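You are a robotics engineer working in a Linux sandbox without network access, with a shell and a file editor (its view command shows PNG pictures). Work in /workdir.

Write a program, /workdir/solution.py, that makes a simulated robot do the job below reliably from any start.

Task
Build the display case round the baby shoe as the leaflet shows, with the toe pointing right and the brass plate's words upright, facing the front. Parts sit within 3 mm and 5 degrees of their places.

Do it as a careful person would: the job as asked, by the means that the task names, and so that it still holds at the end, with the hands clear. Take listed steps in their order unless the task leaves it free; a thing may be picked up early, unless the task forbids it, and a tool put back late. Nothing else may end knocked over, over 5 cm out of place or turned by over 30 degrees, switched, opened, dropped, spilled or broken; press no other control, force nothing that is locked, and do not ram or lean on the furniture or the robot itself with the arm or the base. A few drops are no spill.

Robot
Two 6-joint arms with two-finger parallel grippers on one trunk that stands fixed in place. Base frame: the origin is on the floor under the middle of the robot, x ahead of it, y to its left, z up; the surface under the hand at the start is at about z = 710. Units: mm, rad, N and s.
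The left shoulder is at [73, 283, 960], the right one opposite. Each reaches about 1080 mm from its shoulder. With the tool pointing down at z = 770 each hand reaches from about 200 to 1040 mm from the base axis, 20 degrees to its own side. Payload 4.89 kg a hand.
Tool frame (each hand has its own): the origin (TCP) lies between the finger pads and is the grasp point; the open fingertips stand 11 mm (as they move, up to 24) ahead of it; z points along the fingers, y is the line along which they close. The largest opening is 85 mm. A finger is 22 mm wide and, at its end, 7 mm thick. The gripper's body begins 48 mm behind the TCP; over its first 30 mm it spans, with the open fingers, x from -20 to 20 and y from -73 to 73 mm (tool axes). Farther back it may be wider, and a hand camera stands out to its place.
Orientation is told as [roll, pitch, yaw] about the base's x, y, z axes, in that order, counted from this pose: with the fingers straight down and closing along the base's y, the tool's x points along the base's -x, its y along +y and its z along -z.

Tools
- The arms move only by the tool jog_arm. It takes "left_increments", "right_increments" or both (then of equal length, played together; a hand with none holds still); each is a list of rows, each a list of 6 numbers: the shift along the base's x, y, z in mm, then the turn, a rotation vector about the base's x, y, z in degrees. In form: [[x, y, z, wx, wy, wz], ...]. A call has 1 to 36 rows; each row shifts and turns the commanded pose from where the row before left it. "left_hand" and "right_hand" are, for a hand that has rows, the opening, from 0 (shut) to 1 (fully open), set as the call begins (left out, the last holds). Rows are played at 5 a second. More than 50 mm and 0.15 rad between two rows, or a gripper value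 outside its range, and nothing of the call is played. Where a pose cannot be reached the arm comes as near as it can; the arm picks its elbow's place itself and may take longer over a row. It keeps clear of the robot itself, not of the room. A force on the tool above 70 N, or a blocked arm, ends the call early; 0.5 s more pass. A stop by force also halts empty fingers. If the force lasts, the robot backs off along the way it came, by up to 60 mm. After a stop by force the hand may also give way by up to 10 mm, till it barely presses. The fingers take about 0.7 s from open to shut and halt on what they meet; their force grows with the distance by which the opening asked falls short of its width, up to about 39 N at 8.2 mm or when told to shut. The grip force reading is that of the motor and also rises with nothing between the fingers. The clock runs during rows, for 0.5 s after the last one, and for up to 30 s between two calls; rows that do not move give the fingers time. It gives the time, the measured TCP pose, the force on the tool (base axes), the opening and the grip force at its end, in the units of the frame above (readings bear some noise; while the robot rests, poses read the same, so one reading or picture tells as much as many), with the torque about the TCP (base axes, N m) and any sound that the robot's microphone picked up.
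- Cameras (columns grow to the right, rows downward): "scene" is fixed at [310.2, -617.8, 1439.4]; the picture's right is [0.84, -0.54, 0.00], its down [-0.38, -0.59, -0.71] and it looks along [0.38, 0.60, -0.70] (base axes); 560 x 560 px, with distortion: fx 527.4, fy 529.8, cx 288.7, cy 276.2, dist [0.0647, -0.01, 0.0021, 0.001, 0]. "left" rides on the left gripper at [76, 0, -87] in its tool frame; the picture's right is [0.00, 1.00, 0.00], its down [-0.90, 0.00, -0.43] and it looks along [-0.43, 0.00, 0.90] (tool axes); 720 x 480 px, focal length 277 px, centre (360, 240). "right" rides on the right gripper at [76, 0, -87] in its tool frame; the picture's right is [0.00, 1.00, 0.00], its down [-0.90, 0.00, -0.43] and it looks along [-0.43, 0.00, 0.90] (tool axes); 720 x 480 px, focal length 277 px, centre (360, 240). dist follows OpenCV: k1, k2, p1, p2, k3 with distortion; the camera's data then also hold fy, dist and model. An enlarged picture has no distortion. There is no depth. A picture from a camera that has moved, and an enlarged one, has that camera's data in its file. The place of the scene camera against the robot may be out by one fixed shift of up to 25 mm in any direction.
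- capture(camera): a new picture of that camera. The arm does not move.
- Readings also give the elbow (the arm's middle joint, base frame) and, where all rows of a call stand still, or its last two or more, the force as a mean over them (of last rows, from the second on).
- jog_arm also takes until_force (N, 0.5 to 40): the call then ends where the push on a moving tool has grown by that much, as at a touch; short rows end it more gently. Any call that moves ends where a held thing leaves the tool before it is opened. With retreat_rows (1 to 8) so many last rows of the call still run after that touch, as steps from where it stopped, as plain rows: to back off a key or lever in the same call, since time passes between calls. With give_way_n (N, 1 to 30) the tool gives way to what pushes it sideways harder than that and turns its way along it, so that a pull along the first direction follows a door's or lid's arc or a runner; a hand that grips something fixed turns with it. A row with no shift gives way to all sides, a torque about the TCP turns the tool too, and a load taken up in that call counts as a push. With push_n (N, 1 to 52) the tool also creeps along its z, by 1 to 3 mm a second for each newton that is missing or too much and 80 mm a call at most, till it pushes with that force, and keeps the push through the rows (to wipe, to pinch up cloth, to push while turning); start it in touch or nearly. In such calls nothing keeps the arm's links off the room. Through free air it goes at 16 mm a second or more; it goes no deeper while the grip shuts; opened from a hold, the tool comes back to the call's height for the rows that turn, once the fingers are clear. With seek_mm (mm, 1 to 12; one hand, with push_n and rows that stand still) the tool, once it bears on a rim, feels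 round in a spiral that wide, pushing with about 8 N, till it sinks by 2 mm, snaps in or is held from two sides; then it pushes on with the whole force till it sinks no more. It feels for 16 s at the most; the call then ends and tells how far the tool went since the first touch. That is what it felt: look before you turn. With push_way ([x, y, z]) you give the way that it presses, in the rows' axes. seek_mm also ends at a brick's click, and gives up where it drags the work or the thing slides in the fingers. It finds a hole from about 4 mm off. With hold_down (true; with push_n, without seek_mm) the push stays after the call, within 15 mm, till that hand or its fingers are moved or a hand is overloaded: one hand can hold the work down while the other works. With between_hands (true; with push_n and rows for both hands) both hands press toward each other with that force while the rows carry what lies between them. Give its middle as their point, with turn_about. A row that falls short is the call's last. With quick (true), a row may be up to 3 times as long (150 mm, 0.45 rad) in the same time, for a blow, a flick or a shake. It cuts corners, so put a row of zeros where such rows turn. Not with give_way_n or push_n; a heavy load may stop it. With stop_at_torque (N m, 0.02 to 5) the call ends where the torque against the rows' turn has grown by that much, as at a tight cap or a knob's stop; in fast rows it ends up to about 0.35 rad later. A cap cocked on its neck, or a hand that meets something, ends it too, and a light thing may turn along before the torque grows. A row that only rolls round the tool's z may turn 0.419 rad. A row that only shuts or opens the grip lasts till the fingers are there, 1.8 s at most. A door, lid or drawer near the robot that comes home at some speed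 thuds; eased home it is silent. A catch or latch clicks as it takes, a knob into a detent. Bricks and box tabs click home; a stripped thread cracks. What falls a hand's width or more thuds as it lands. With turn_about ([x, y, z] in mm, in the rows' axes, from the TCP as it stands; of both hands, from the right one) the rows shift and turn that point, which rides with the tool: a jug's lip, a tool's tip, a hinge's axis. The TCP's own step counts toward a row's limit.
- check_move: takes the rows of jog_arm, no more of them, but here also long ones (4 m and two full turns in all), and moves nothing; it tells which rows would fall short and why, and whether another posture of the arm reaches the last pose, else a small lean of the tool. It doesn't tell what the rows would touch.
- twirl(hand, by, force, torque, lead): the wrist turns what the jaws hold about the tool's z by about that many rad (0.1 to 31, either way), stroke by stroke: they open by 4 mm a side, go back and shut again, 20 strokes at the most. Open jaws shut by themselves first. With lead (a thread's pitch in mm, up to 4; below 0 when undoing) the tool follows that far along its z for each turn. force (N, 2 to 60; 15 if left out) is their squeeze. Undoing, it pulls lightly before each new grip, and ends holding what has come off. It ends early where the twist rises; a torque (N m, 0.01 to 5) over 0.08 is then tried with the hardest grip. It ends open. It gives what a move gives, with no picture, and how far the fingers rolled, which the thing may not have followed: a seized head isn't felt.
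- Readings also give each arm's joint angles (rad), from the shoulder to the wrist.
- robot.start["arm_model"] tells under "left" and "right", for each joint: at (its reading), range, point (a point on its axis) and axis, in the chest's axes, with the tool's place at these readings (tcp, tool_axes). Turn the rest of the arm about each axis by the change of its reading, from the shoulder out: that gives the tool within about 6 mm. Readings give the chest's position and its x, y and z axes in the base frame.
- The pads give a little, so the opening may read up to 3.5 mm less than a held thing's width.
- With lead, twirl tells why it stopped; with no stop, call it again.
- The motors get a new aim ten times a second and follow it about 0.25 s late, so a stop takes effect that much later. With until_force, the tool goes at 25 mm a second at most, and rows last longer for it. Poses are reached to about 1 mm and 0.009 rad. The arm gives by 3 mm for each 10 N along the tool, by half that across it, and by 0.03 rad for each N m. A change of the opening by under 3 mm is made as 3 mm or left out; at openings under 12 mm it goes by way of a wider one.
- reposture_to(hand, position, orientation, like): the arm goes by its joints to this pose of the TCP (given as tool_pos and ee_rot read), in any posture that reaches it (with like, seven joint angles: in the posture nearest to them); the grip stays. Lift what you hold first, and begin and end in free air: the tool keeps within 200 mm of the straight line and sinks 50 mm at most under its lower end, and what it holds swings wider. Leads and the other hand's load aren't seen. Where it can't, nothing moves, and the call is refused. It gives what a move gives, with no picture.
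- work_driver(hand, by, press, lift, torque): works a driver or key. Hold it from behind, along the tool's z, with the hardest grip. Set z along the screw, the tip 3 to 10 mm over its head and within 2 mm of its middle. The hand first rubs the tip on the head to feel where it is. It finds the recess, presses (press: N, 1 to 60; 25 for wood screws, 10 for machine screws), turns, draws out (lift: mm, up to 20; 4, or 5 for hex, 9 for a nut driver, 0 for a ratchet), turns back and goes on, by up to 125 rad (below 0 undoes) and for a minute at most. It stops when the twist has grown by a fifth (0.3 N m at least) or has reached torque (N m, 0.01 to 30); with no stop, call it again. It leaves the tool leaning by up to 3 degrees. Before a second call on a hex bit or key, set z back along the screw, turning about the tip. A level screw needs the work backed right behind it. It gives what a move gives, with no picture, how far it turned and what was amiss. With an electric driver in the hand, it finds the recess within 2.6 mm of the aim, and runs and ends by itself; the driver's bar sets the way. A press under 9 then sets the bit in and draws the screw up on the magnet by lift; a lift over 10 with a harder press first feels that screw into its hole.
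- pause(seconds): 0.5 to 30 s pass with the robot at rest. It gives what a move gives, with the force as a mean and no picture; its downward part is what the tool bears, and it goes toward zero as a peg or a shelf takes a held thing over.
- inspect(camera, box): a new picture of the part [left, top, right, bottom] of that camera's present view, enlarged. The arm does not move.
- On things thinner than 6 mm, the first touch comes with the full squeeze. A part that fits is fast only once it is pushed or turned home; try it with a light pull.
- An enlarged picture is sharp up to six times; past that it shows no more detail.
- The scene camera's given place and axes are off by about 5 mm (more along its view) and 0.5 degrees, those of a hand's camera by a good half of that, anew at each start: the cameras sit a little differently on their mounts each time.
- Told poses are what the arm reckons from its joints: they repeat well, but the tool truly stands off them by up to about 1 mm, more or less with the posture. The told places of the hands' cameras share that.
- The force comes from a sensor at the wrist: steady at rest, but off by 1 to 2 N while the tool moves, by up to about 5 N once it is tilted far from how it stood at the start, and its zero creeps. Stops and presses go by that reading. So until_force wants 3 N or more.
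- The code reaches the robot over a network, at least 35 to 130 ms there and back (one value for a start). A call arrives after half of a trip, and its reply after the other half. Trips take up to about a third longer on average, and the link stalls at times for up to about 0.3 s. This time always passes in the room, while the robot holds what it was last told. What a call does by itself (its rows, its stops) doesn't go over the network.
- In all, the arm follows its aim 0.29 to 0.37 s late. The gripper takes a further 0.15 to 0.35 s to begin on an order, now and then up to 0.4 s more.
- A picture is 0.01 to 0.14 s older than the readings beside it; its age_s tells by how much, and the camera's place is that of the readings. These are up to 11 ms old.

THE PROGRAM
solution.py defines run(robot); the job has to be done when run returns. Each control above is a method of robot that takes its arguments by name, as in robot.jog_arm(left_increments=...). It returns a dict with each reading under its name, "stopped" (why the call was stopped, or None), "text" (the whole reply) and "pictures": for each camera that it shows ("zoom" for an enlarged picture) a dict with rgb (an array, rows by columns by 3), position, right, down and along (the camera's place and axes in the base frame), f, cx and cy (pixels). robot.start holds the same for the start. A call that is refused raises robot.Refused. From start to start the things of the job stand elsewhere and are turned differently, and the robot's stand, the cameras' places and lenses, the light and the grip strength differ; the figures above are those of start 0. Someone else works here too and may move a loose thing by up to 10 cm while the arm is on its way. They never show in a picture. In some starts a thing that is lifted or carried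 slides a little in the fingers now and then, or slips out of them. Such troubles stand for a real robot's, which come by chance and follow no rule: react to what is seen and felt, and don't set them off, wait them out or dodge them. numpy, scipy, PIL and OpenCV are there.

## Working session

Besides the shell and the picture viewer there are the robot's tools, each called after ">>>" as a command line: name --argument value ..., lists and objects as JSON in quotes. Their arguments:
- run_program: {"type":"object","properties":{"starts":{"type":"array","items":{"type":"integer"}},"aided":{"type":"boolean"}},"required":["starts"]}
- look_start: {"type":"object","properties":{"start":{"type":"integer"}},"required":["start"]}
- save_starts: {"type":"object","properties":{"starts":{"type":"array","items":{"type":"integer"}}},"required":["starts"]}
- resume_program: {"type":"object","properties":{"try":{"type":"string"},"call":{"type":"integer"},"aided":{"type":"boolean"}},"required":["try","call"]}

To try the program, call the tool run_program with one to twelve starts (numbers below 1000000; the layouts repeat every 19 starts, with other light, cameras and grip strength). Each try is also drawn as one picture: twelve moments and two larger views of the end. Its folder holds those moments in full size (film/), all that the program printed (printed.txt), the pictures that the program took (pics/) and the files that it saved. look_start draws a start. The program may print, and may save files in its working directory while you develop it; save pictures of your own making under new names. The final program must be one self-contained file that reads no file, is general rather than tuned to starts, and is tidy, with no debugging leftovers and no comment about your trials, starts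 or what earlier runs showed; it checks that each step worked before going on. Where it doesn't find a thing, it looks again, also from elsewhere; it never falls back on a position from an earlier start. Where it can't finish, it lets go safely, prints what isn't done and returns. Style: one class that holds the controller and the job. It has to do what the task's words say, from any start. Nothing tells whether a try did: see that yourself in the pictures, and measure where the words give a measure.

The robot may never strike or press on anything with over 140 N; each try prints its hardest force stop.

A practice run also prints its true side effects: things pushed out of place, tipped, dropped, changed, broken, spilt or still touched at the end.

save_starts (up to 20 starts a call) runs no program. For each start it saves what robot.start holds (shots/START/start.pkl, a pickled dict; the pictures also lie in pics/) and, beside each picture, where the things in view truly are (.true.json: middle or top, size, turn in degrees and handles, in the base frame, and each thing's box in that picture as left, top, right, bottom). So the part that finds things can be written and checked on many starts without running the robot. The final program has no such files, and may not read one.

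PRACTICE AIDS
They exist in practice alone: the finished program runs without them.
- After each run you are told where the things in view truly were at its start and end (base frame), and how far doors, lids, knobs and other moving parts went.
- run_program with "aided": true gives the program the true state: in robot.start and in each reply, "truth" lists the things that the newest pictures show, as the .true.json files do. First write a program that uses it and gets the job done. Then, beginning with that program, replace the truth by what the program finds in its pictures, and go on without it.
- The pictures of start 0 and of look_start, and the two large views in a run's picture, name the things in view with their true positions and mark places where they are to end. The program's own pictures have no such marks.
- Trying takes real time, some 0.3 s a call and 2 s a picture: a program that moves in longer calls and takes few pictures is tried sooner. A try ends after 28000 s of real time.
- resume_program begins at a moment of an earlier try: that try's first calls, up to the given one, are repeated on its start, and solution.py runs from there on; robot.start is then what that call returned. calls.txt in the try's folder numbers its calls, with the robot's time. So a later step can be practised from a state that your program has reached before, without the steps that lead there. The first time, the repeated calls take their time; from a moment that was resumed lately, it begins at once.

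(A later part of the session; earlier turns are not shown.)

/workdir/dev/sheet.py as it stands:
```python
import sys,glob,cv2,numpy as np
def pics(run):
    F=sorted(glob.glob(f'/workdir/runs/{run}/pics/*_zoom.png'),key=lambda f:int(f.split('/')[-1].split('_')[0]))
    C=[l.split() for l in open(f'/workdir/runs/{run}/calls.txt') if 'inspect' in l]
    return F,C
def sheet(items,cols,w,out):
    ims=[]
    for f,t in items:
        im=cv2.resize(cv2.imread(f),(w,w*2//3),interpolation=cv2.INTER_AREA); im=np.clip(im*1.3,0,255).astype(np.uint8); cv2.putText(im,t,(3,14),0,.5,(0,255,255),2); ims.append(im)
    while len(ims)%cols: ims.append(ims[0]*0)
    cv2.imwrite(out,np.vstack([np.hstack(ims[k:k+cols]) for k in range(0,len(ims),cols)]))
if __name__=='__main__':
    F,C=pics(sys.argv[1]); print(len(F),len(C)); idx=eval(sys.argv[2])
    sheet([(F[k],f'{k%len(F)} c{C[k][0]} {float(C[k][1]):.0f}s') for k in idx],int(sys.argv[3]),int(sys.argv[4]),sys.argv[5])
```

View /tmp/s1016.png

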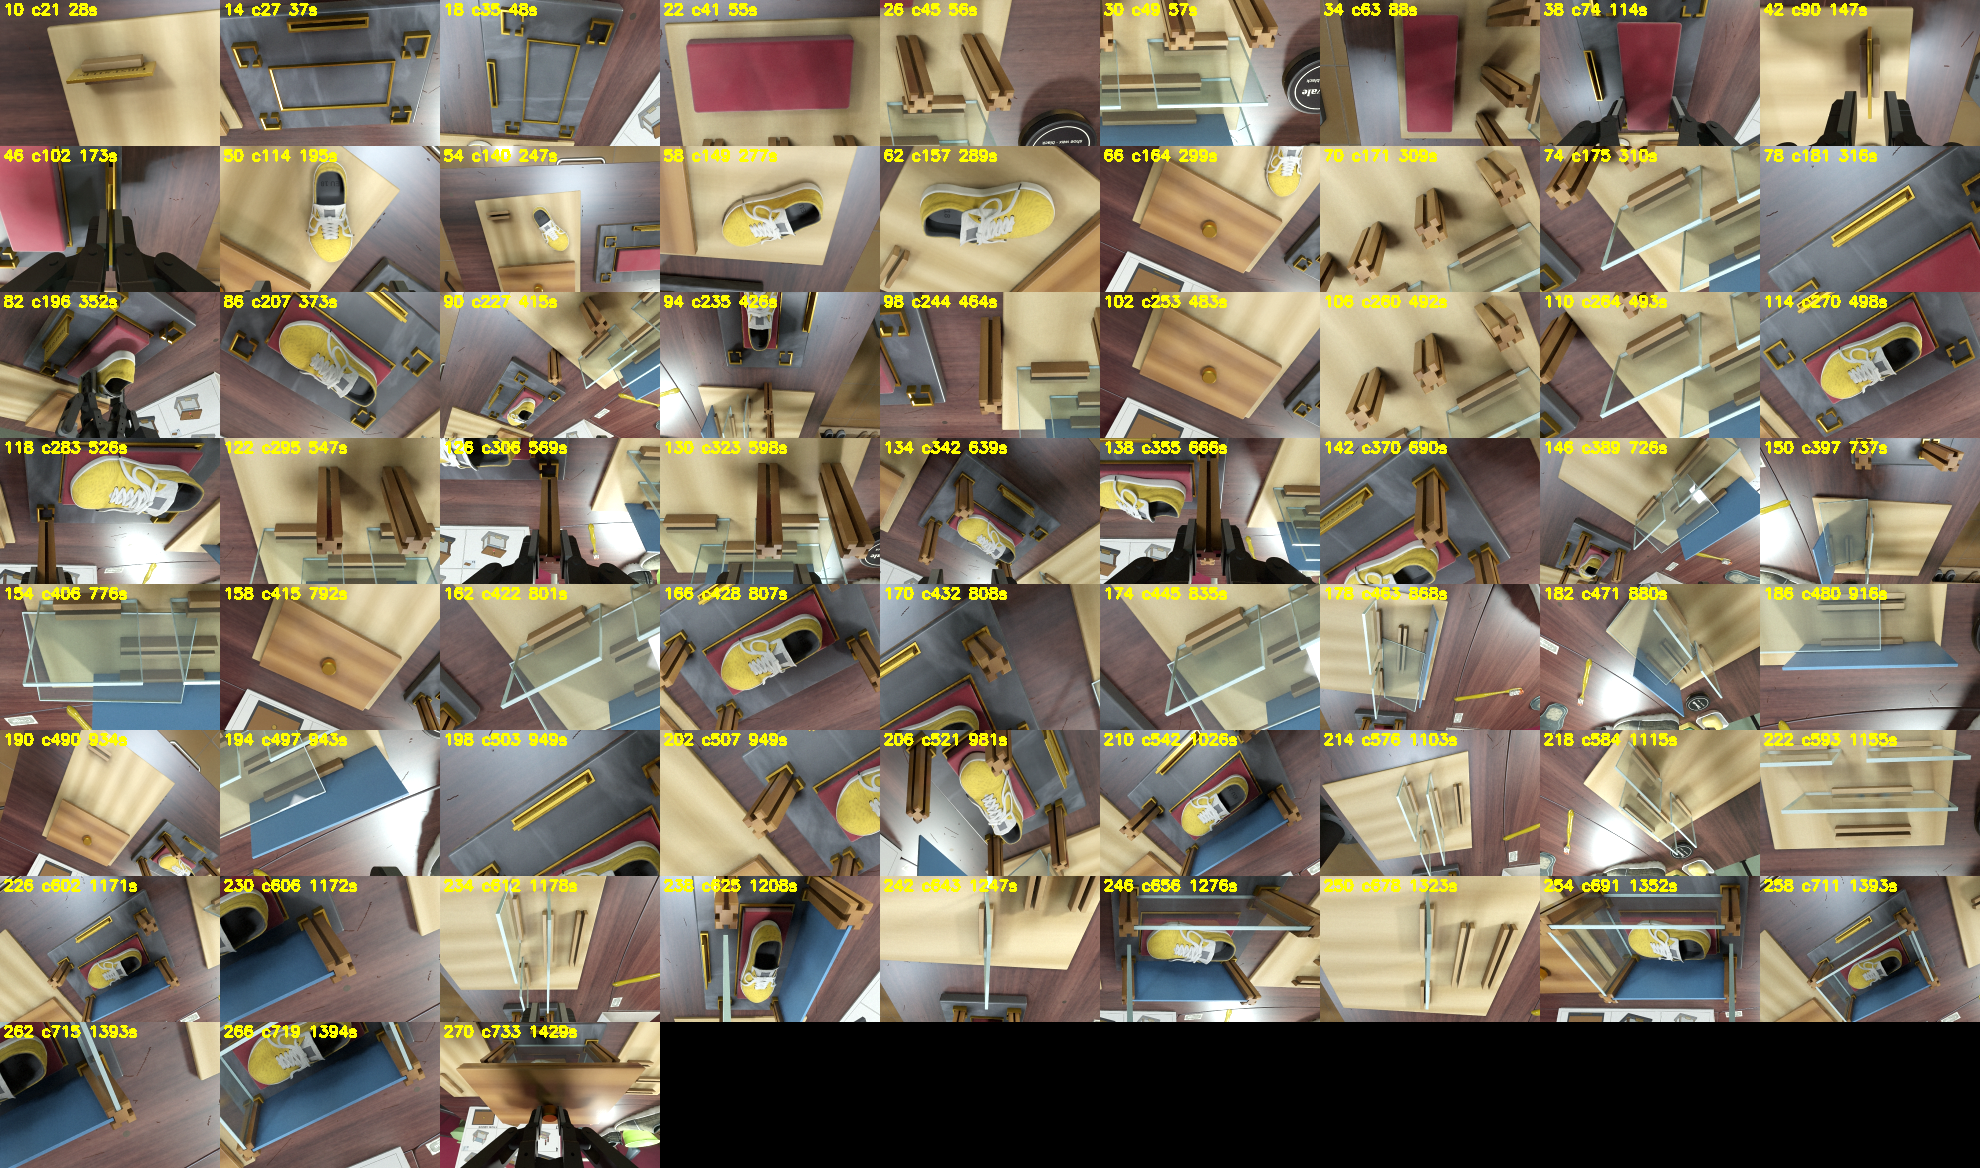

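View /tmp/s1017.png

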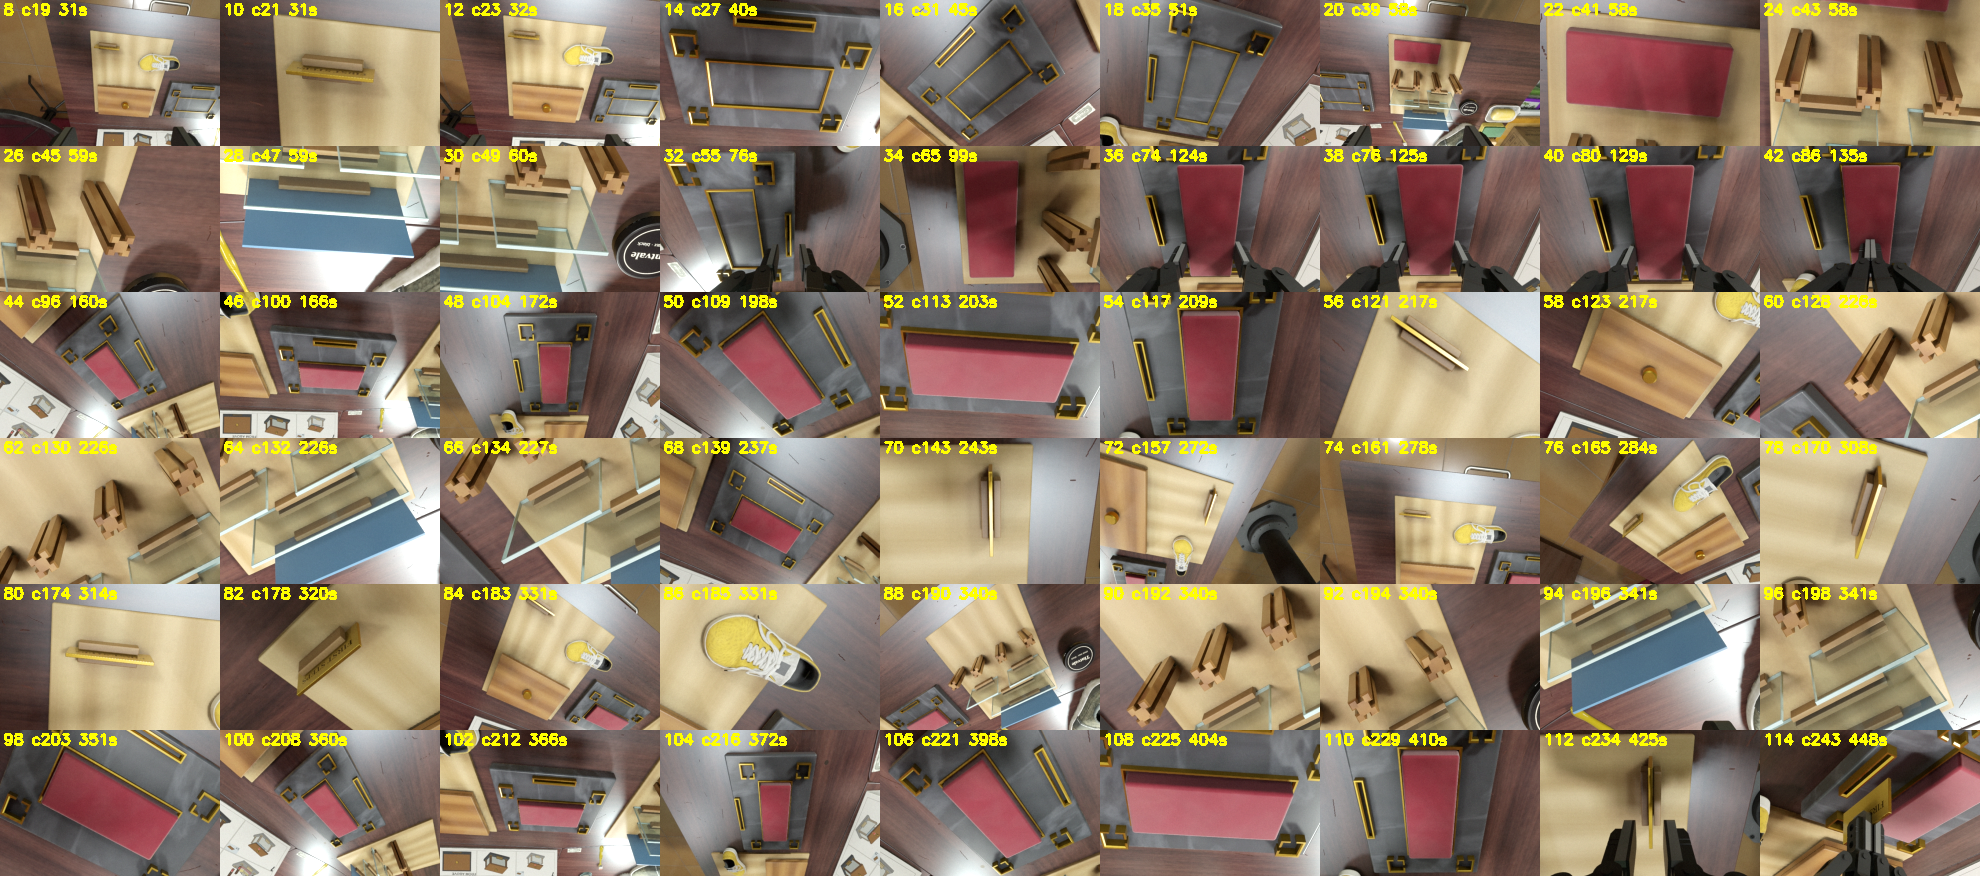

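View /tmp/s1013.png

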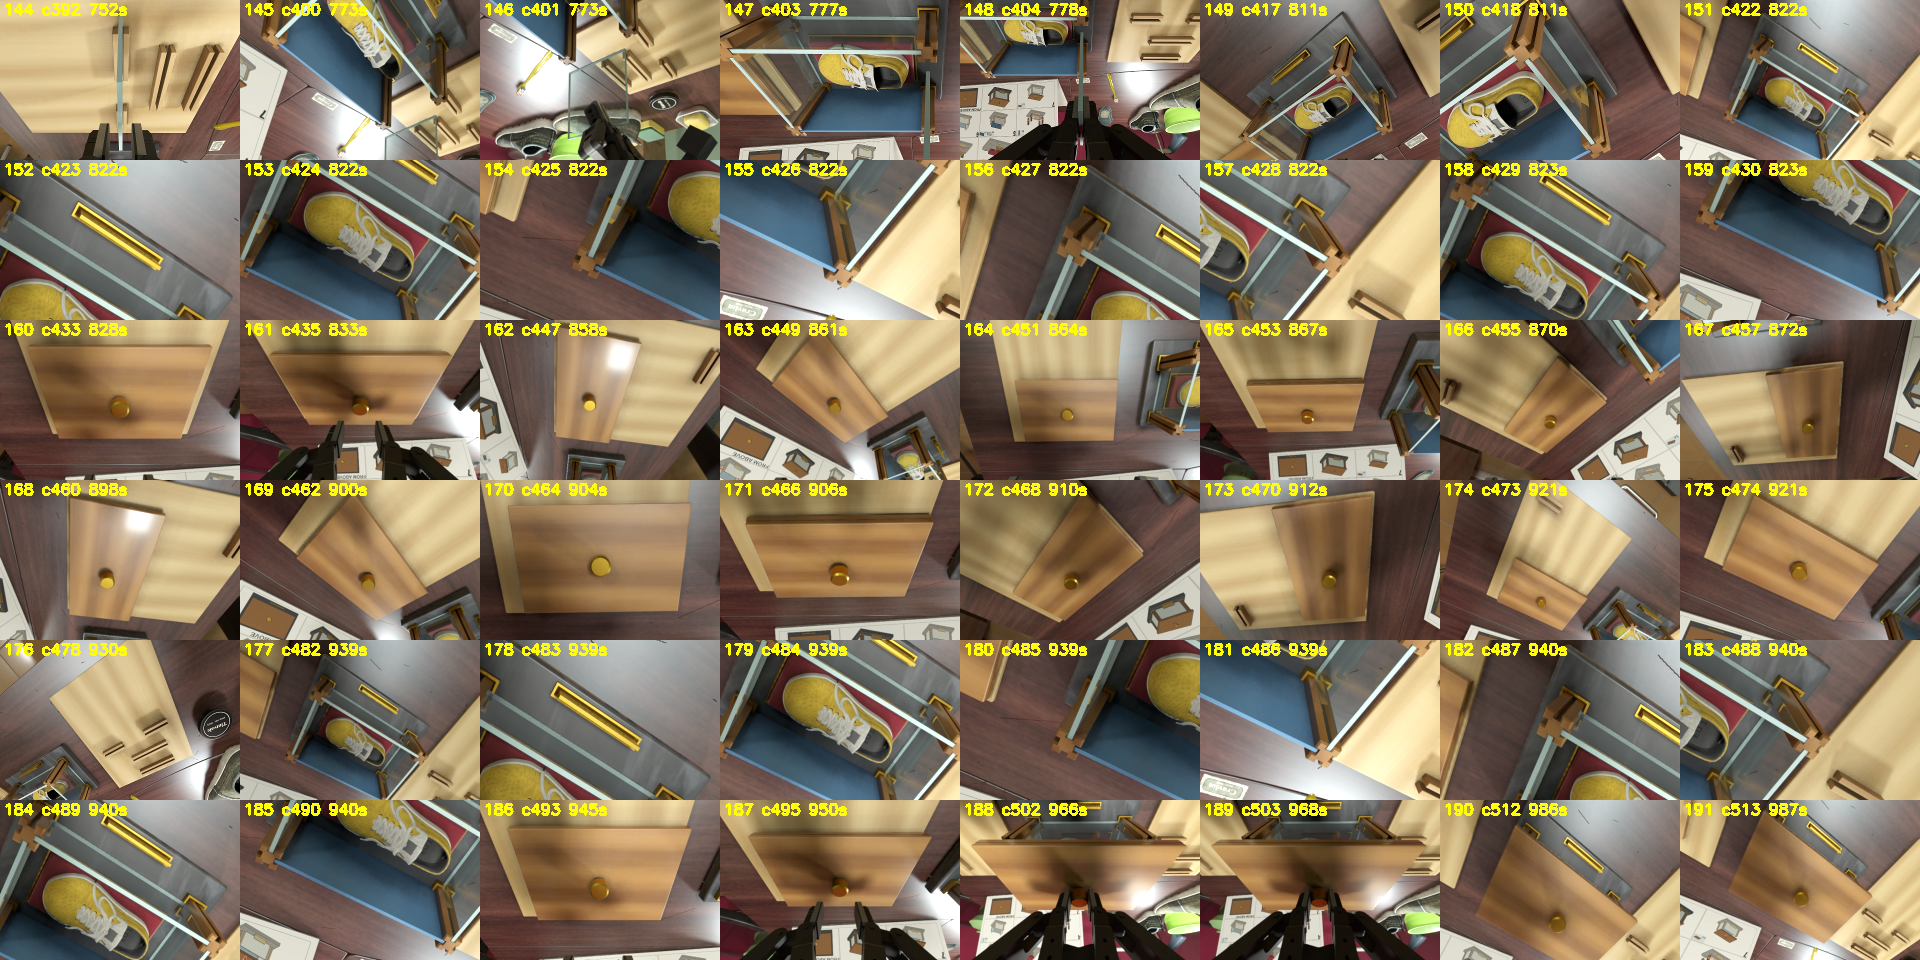

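```bash
cd /workdir && python dev/sheet.py 041_start1016 "[50,51,52,58,87,88,89,98,143,144,145,153,154,174,175,176,177,185,186,203,204,205,211,212,213,221,222,273]" 6 330 /tmp/t1016.png; python dev/sheet.py 041_start1017 "[39,40,41,42,70,71,72,78,80,111,112,113]" 4 420 /tmp/t1017.png
```

```text
274 274
207 207
```

View /tmp/t1016.png

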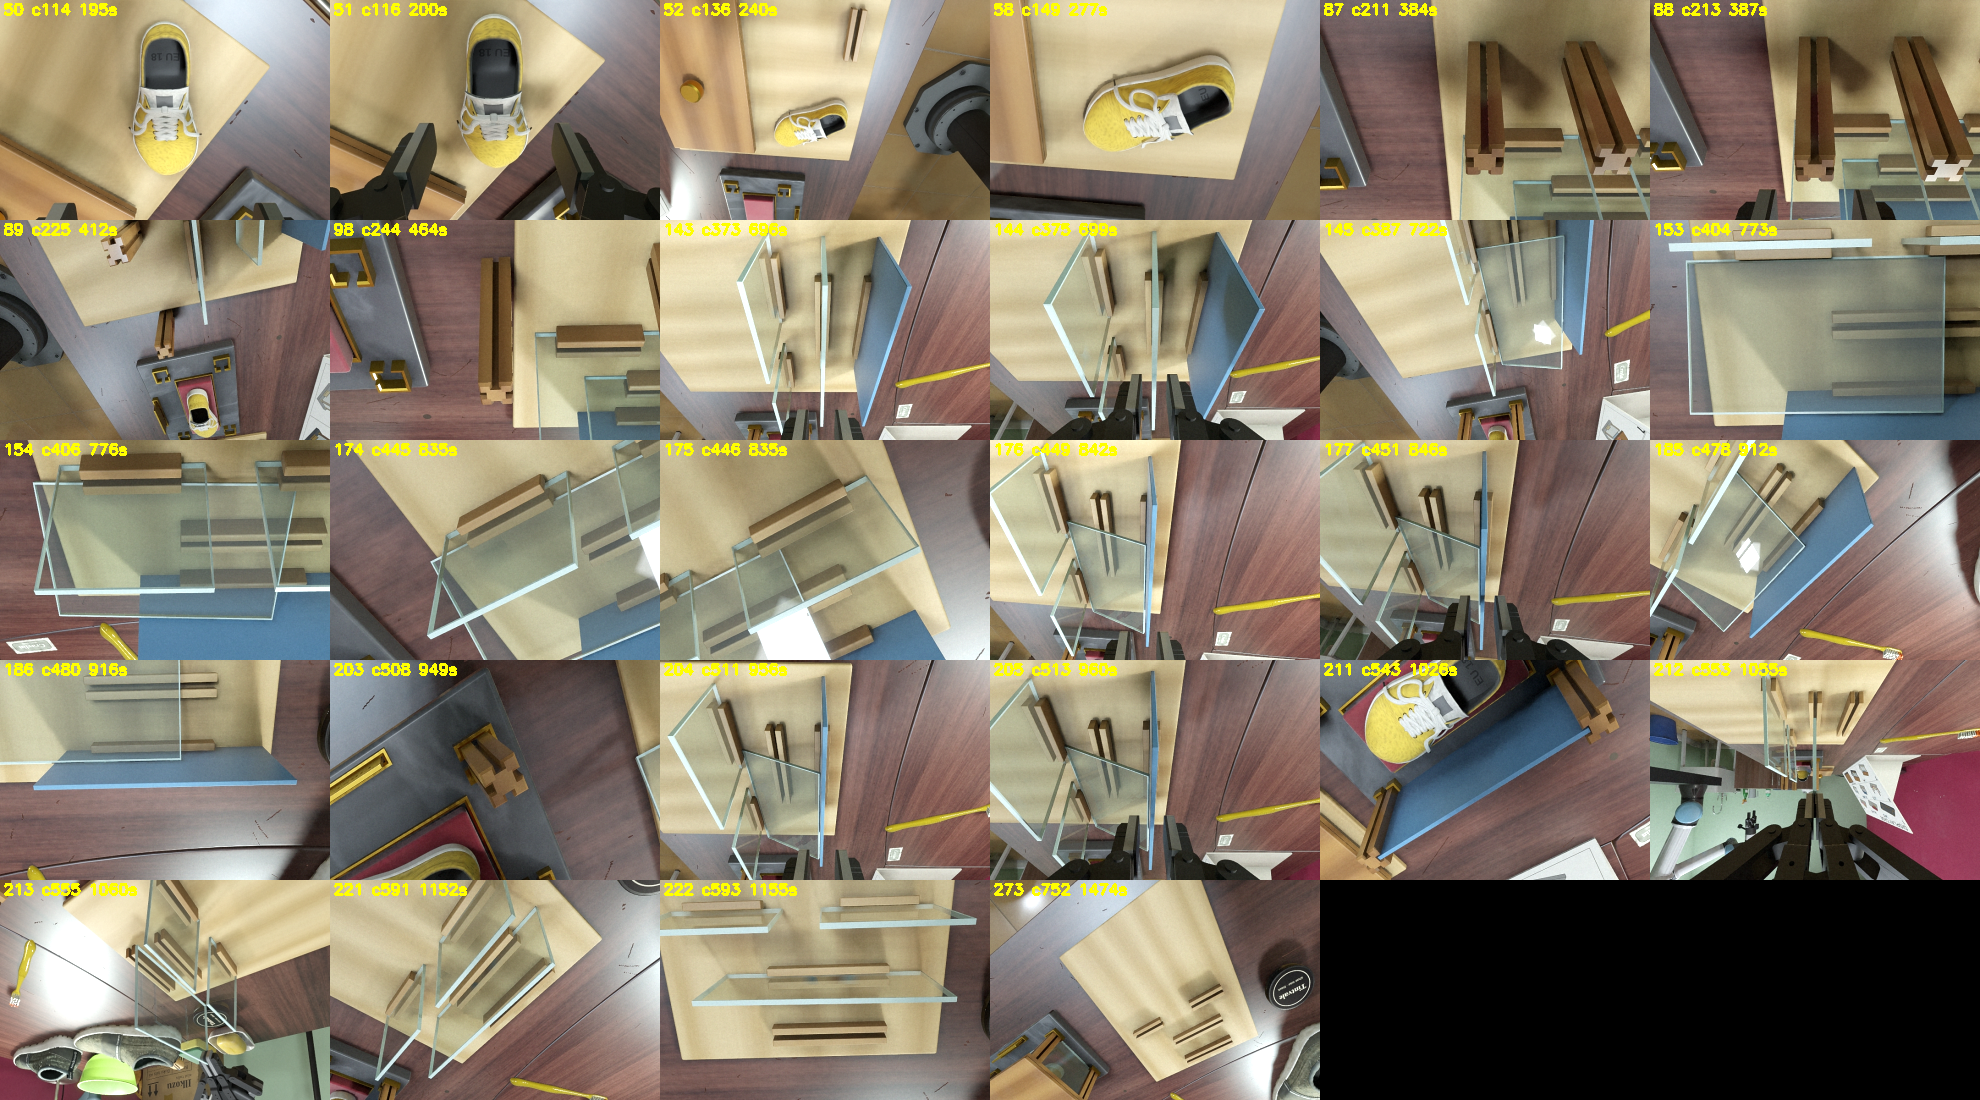

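View /tmp/t1017.png

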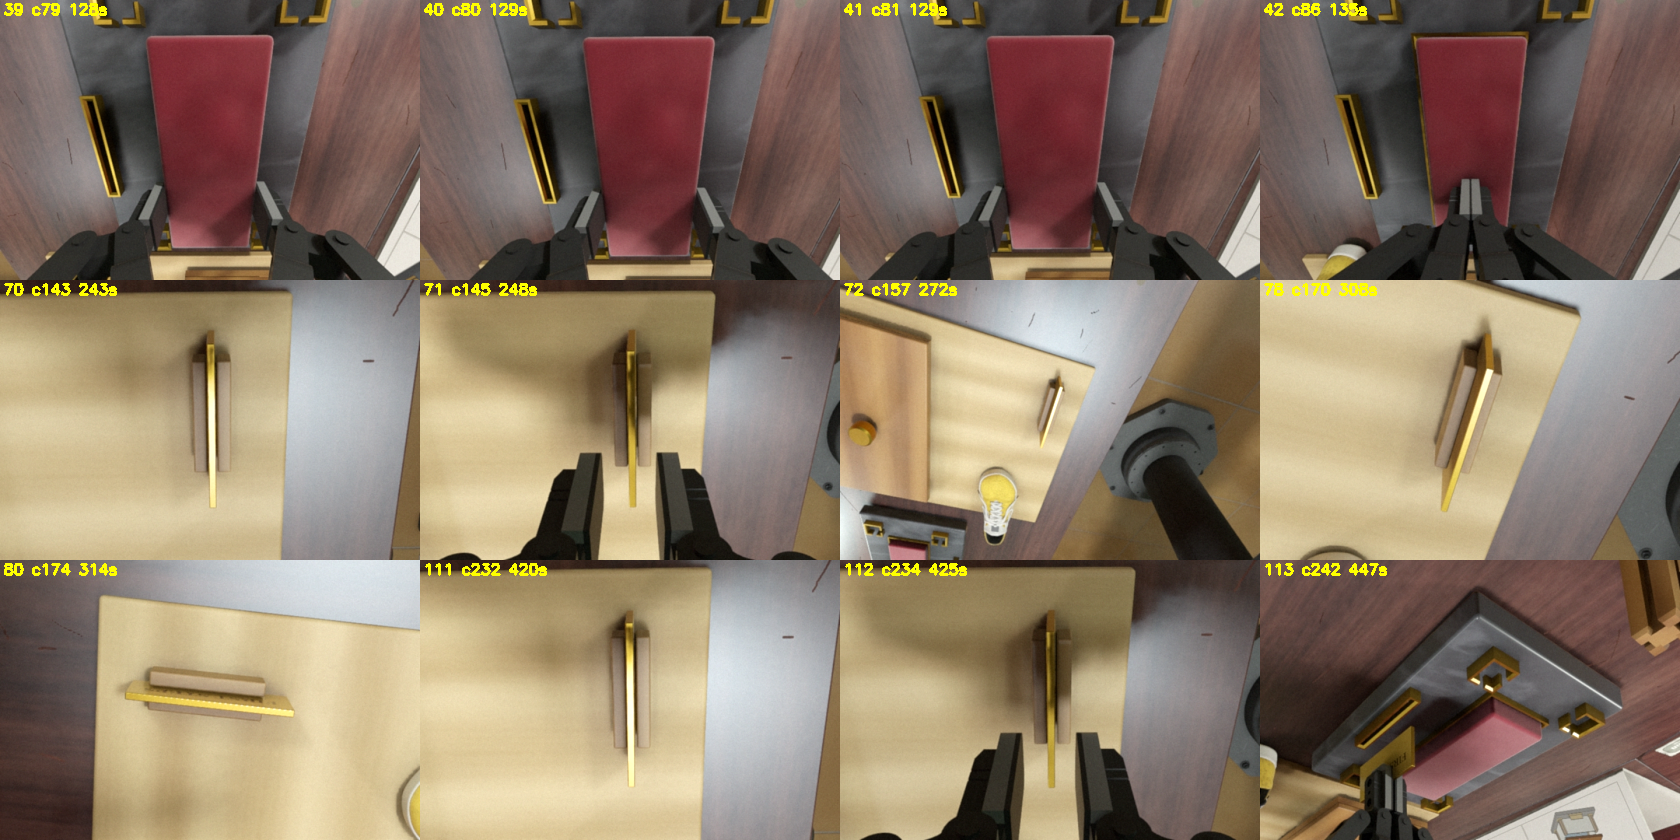

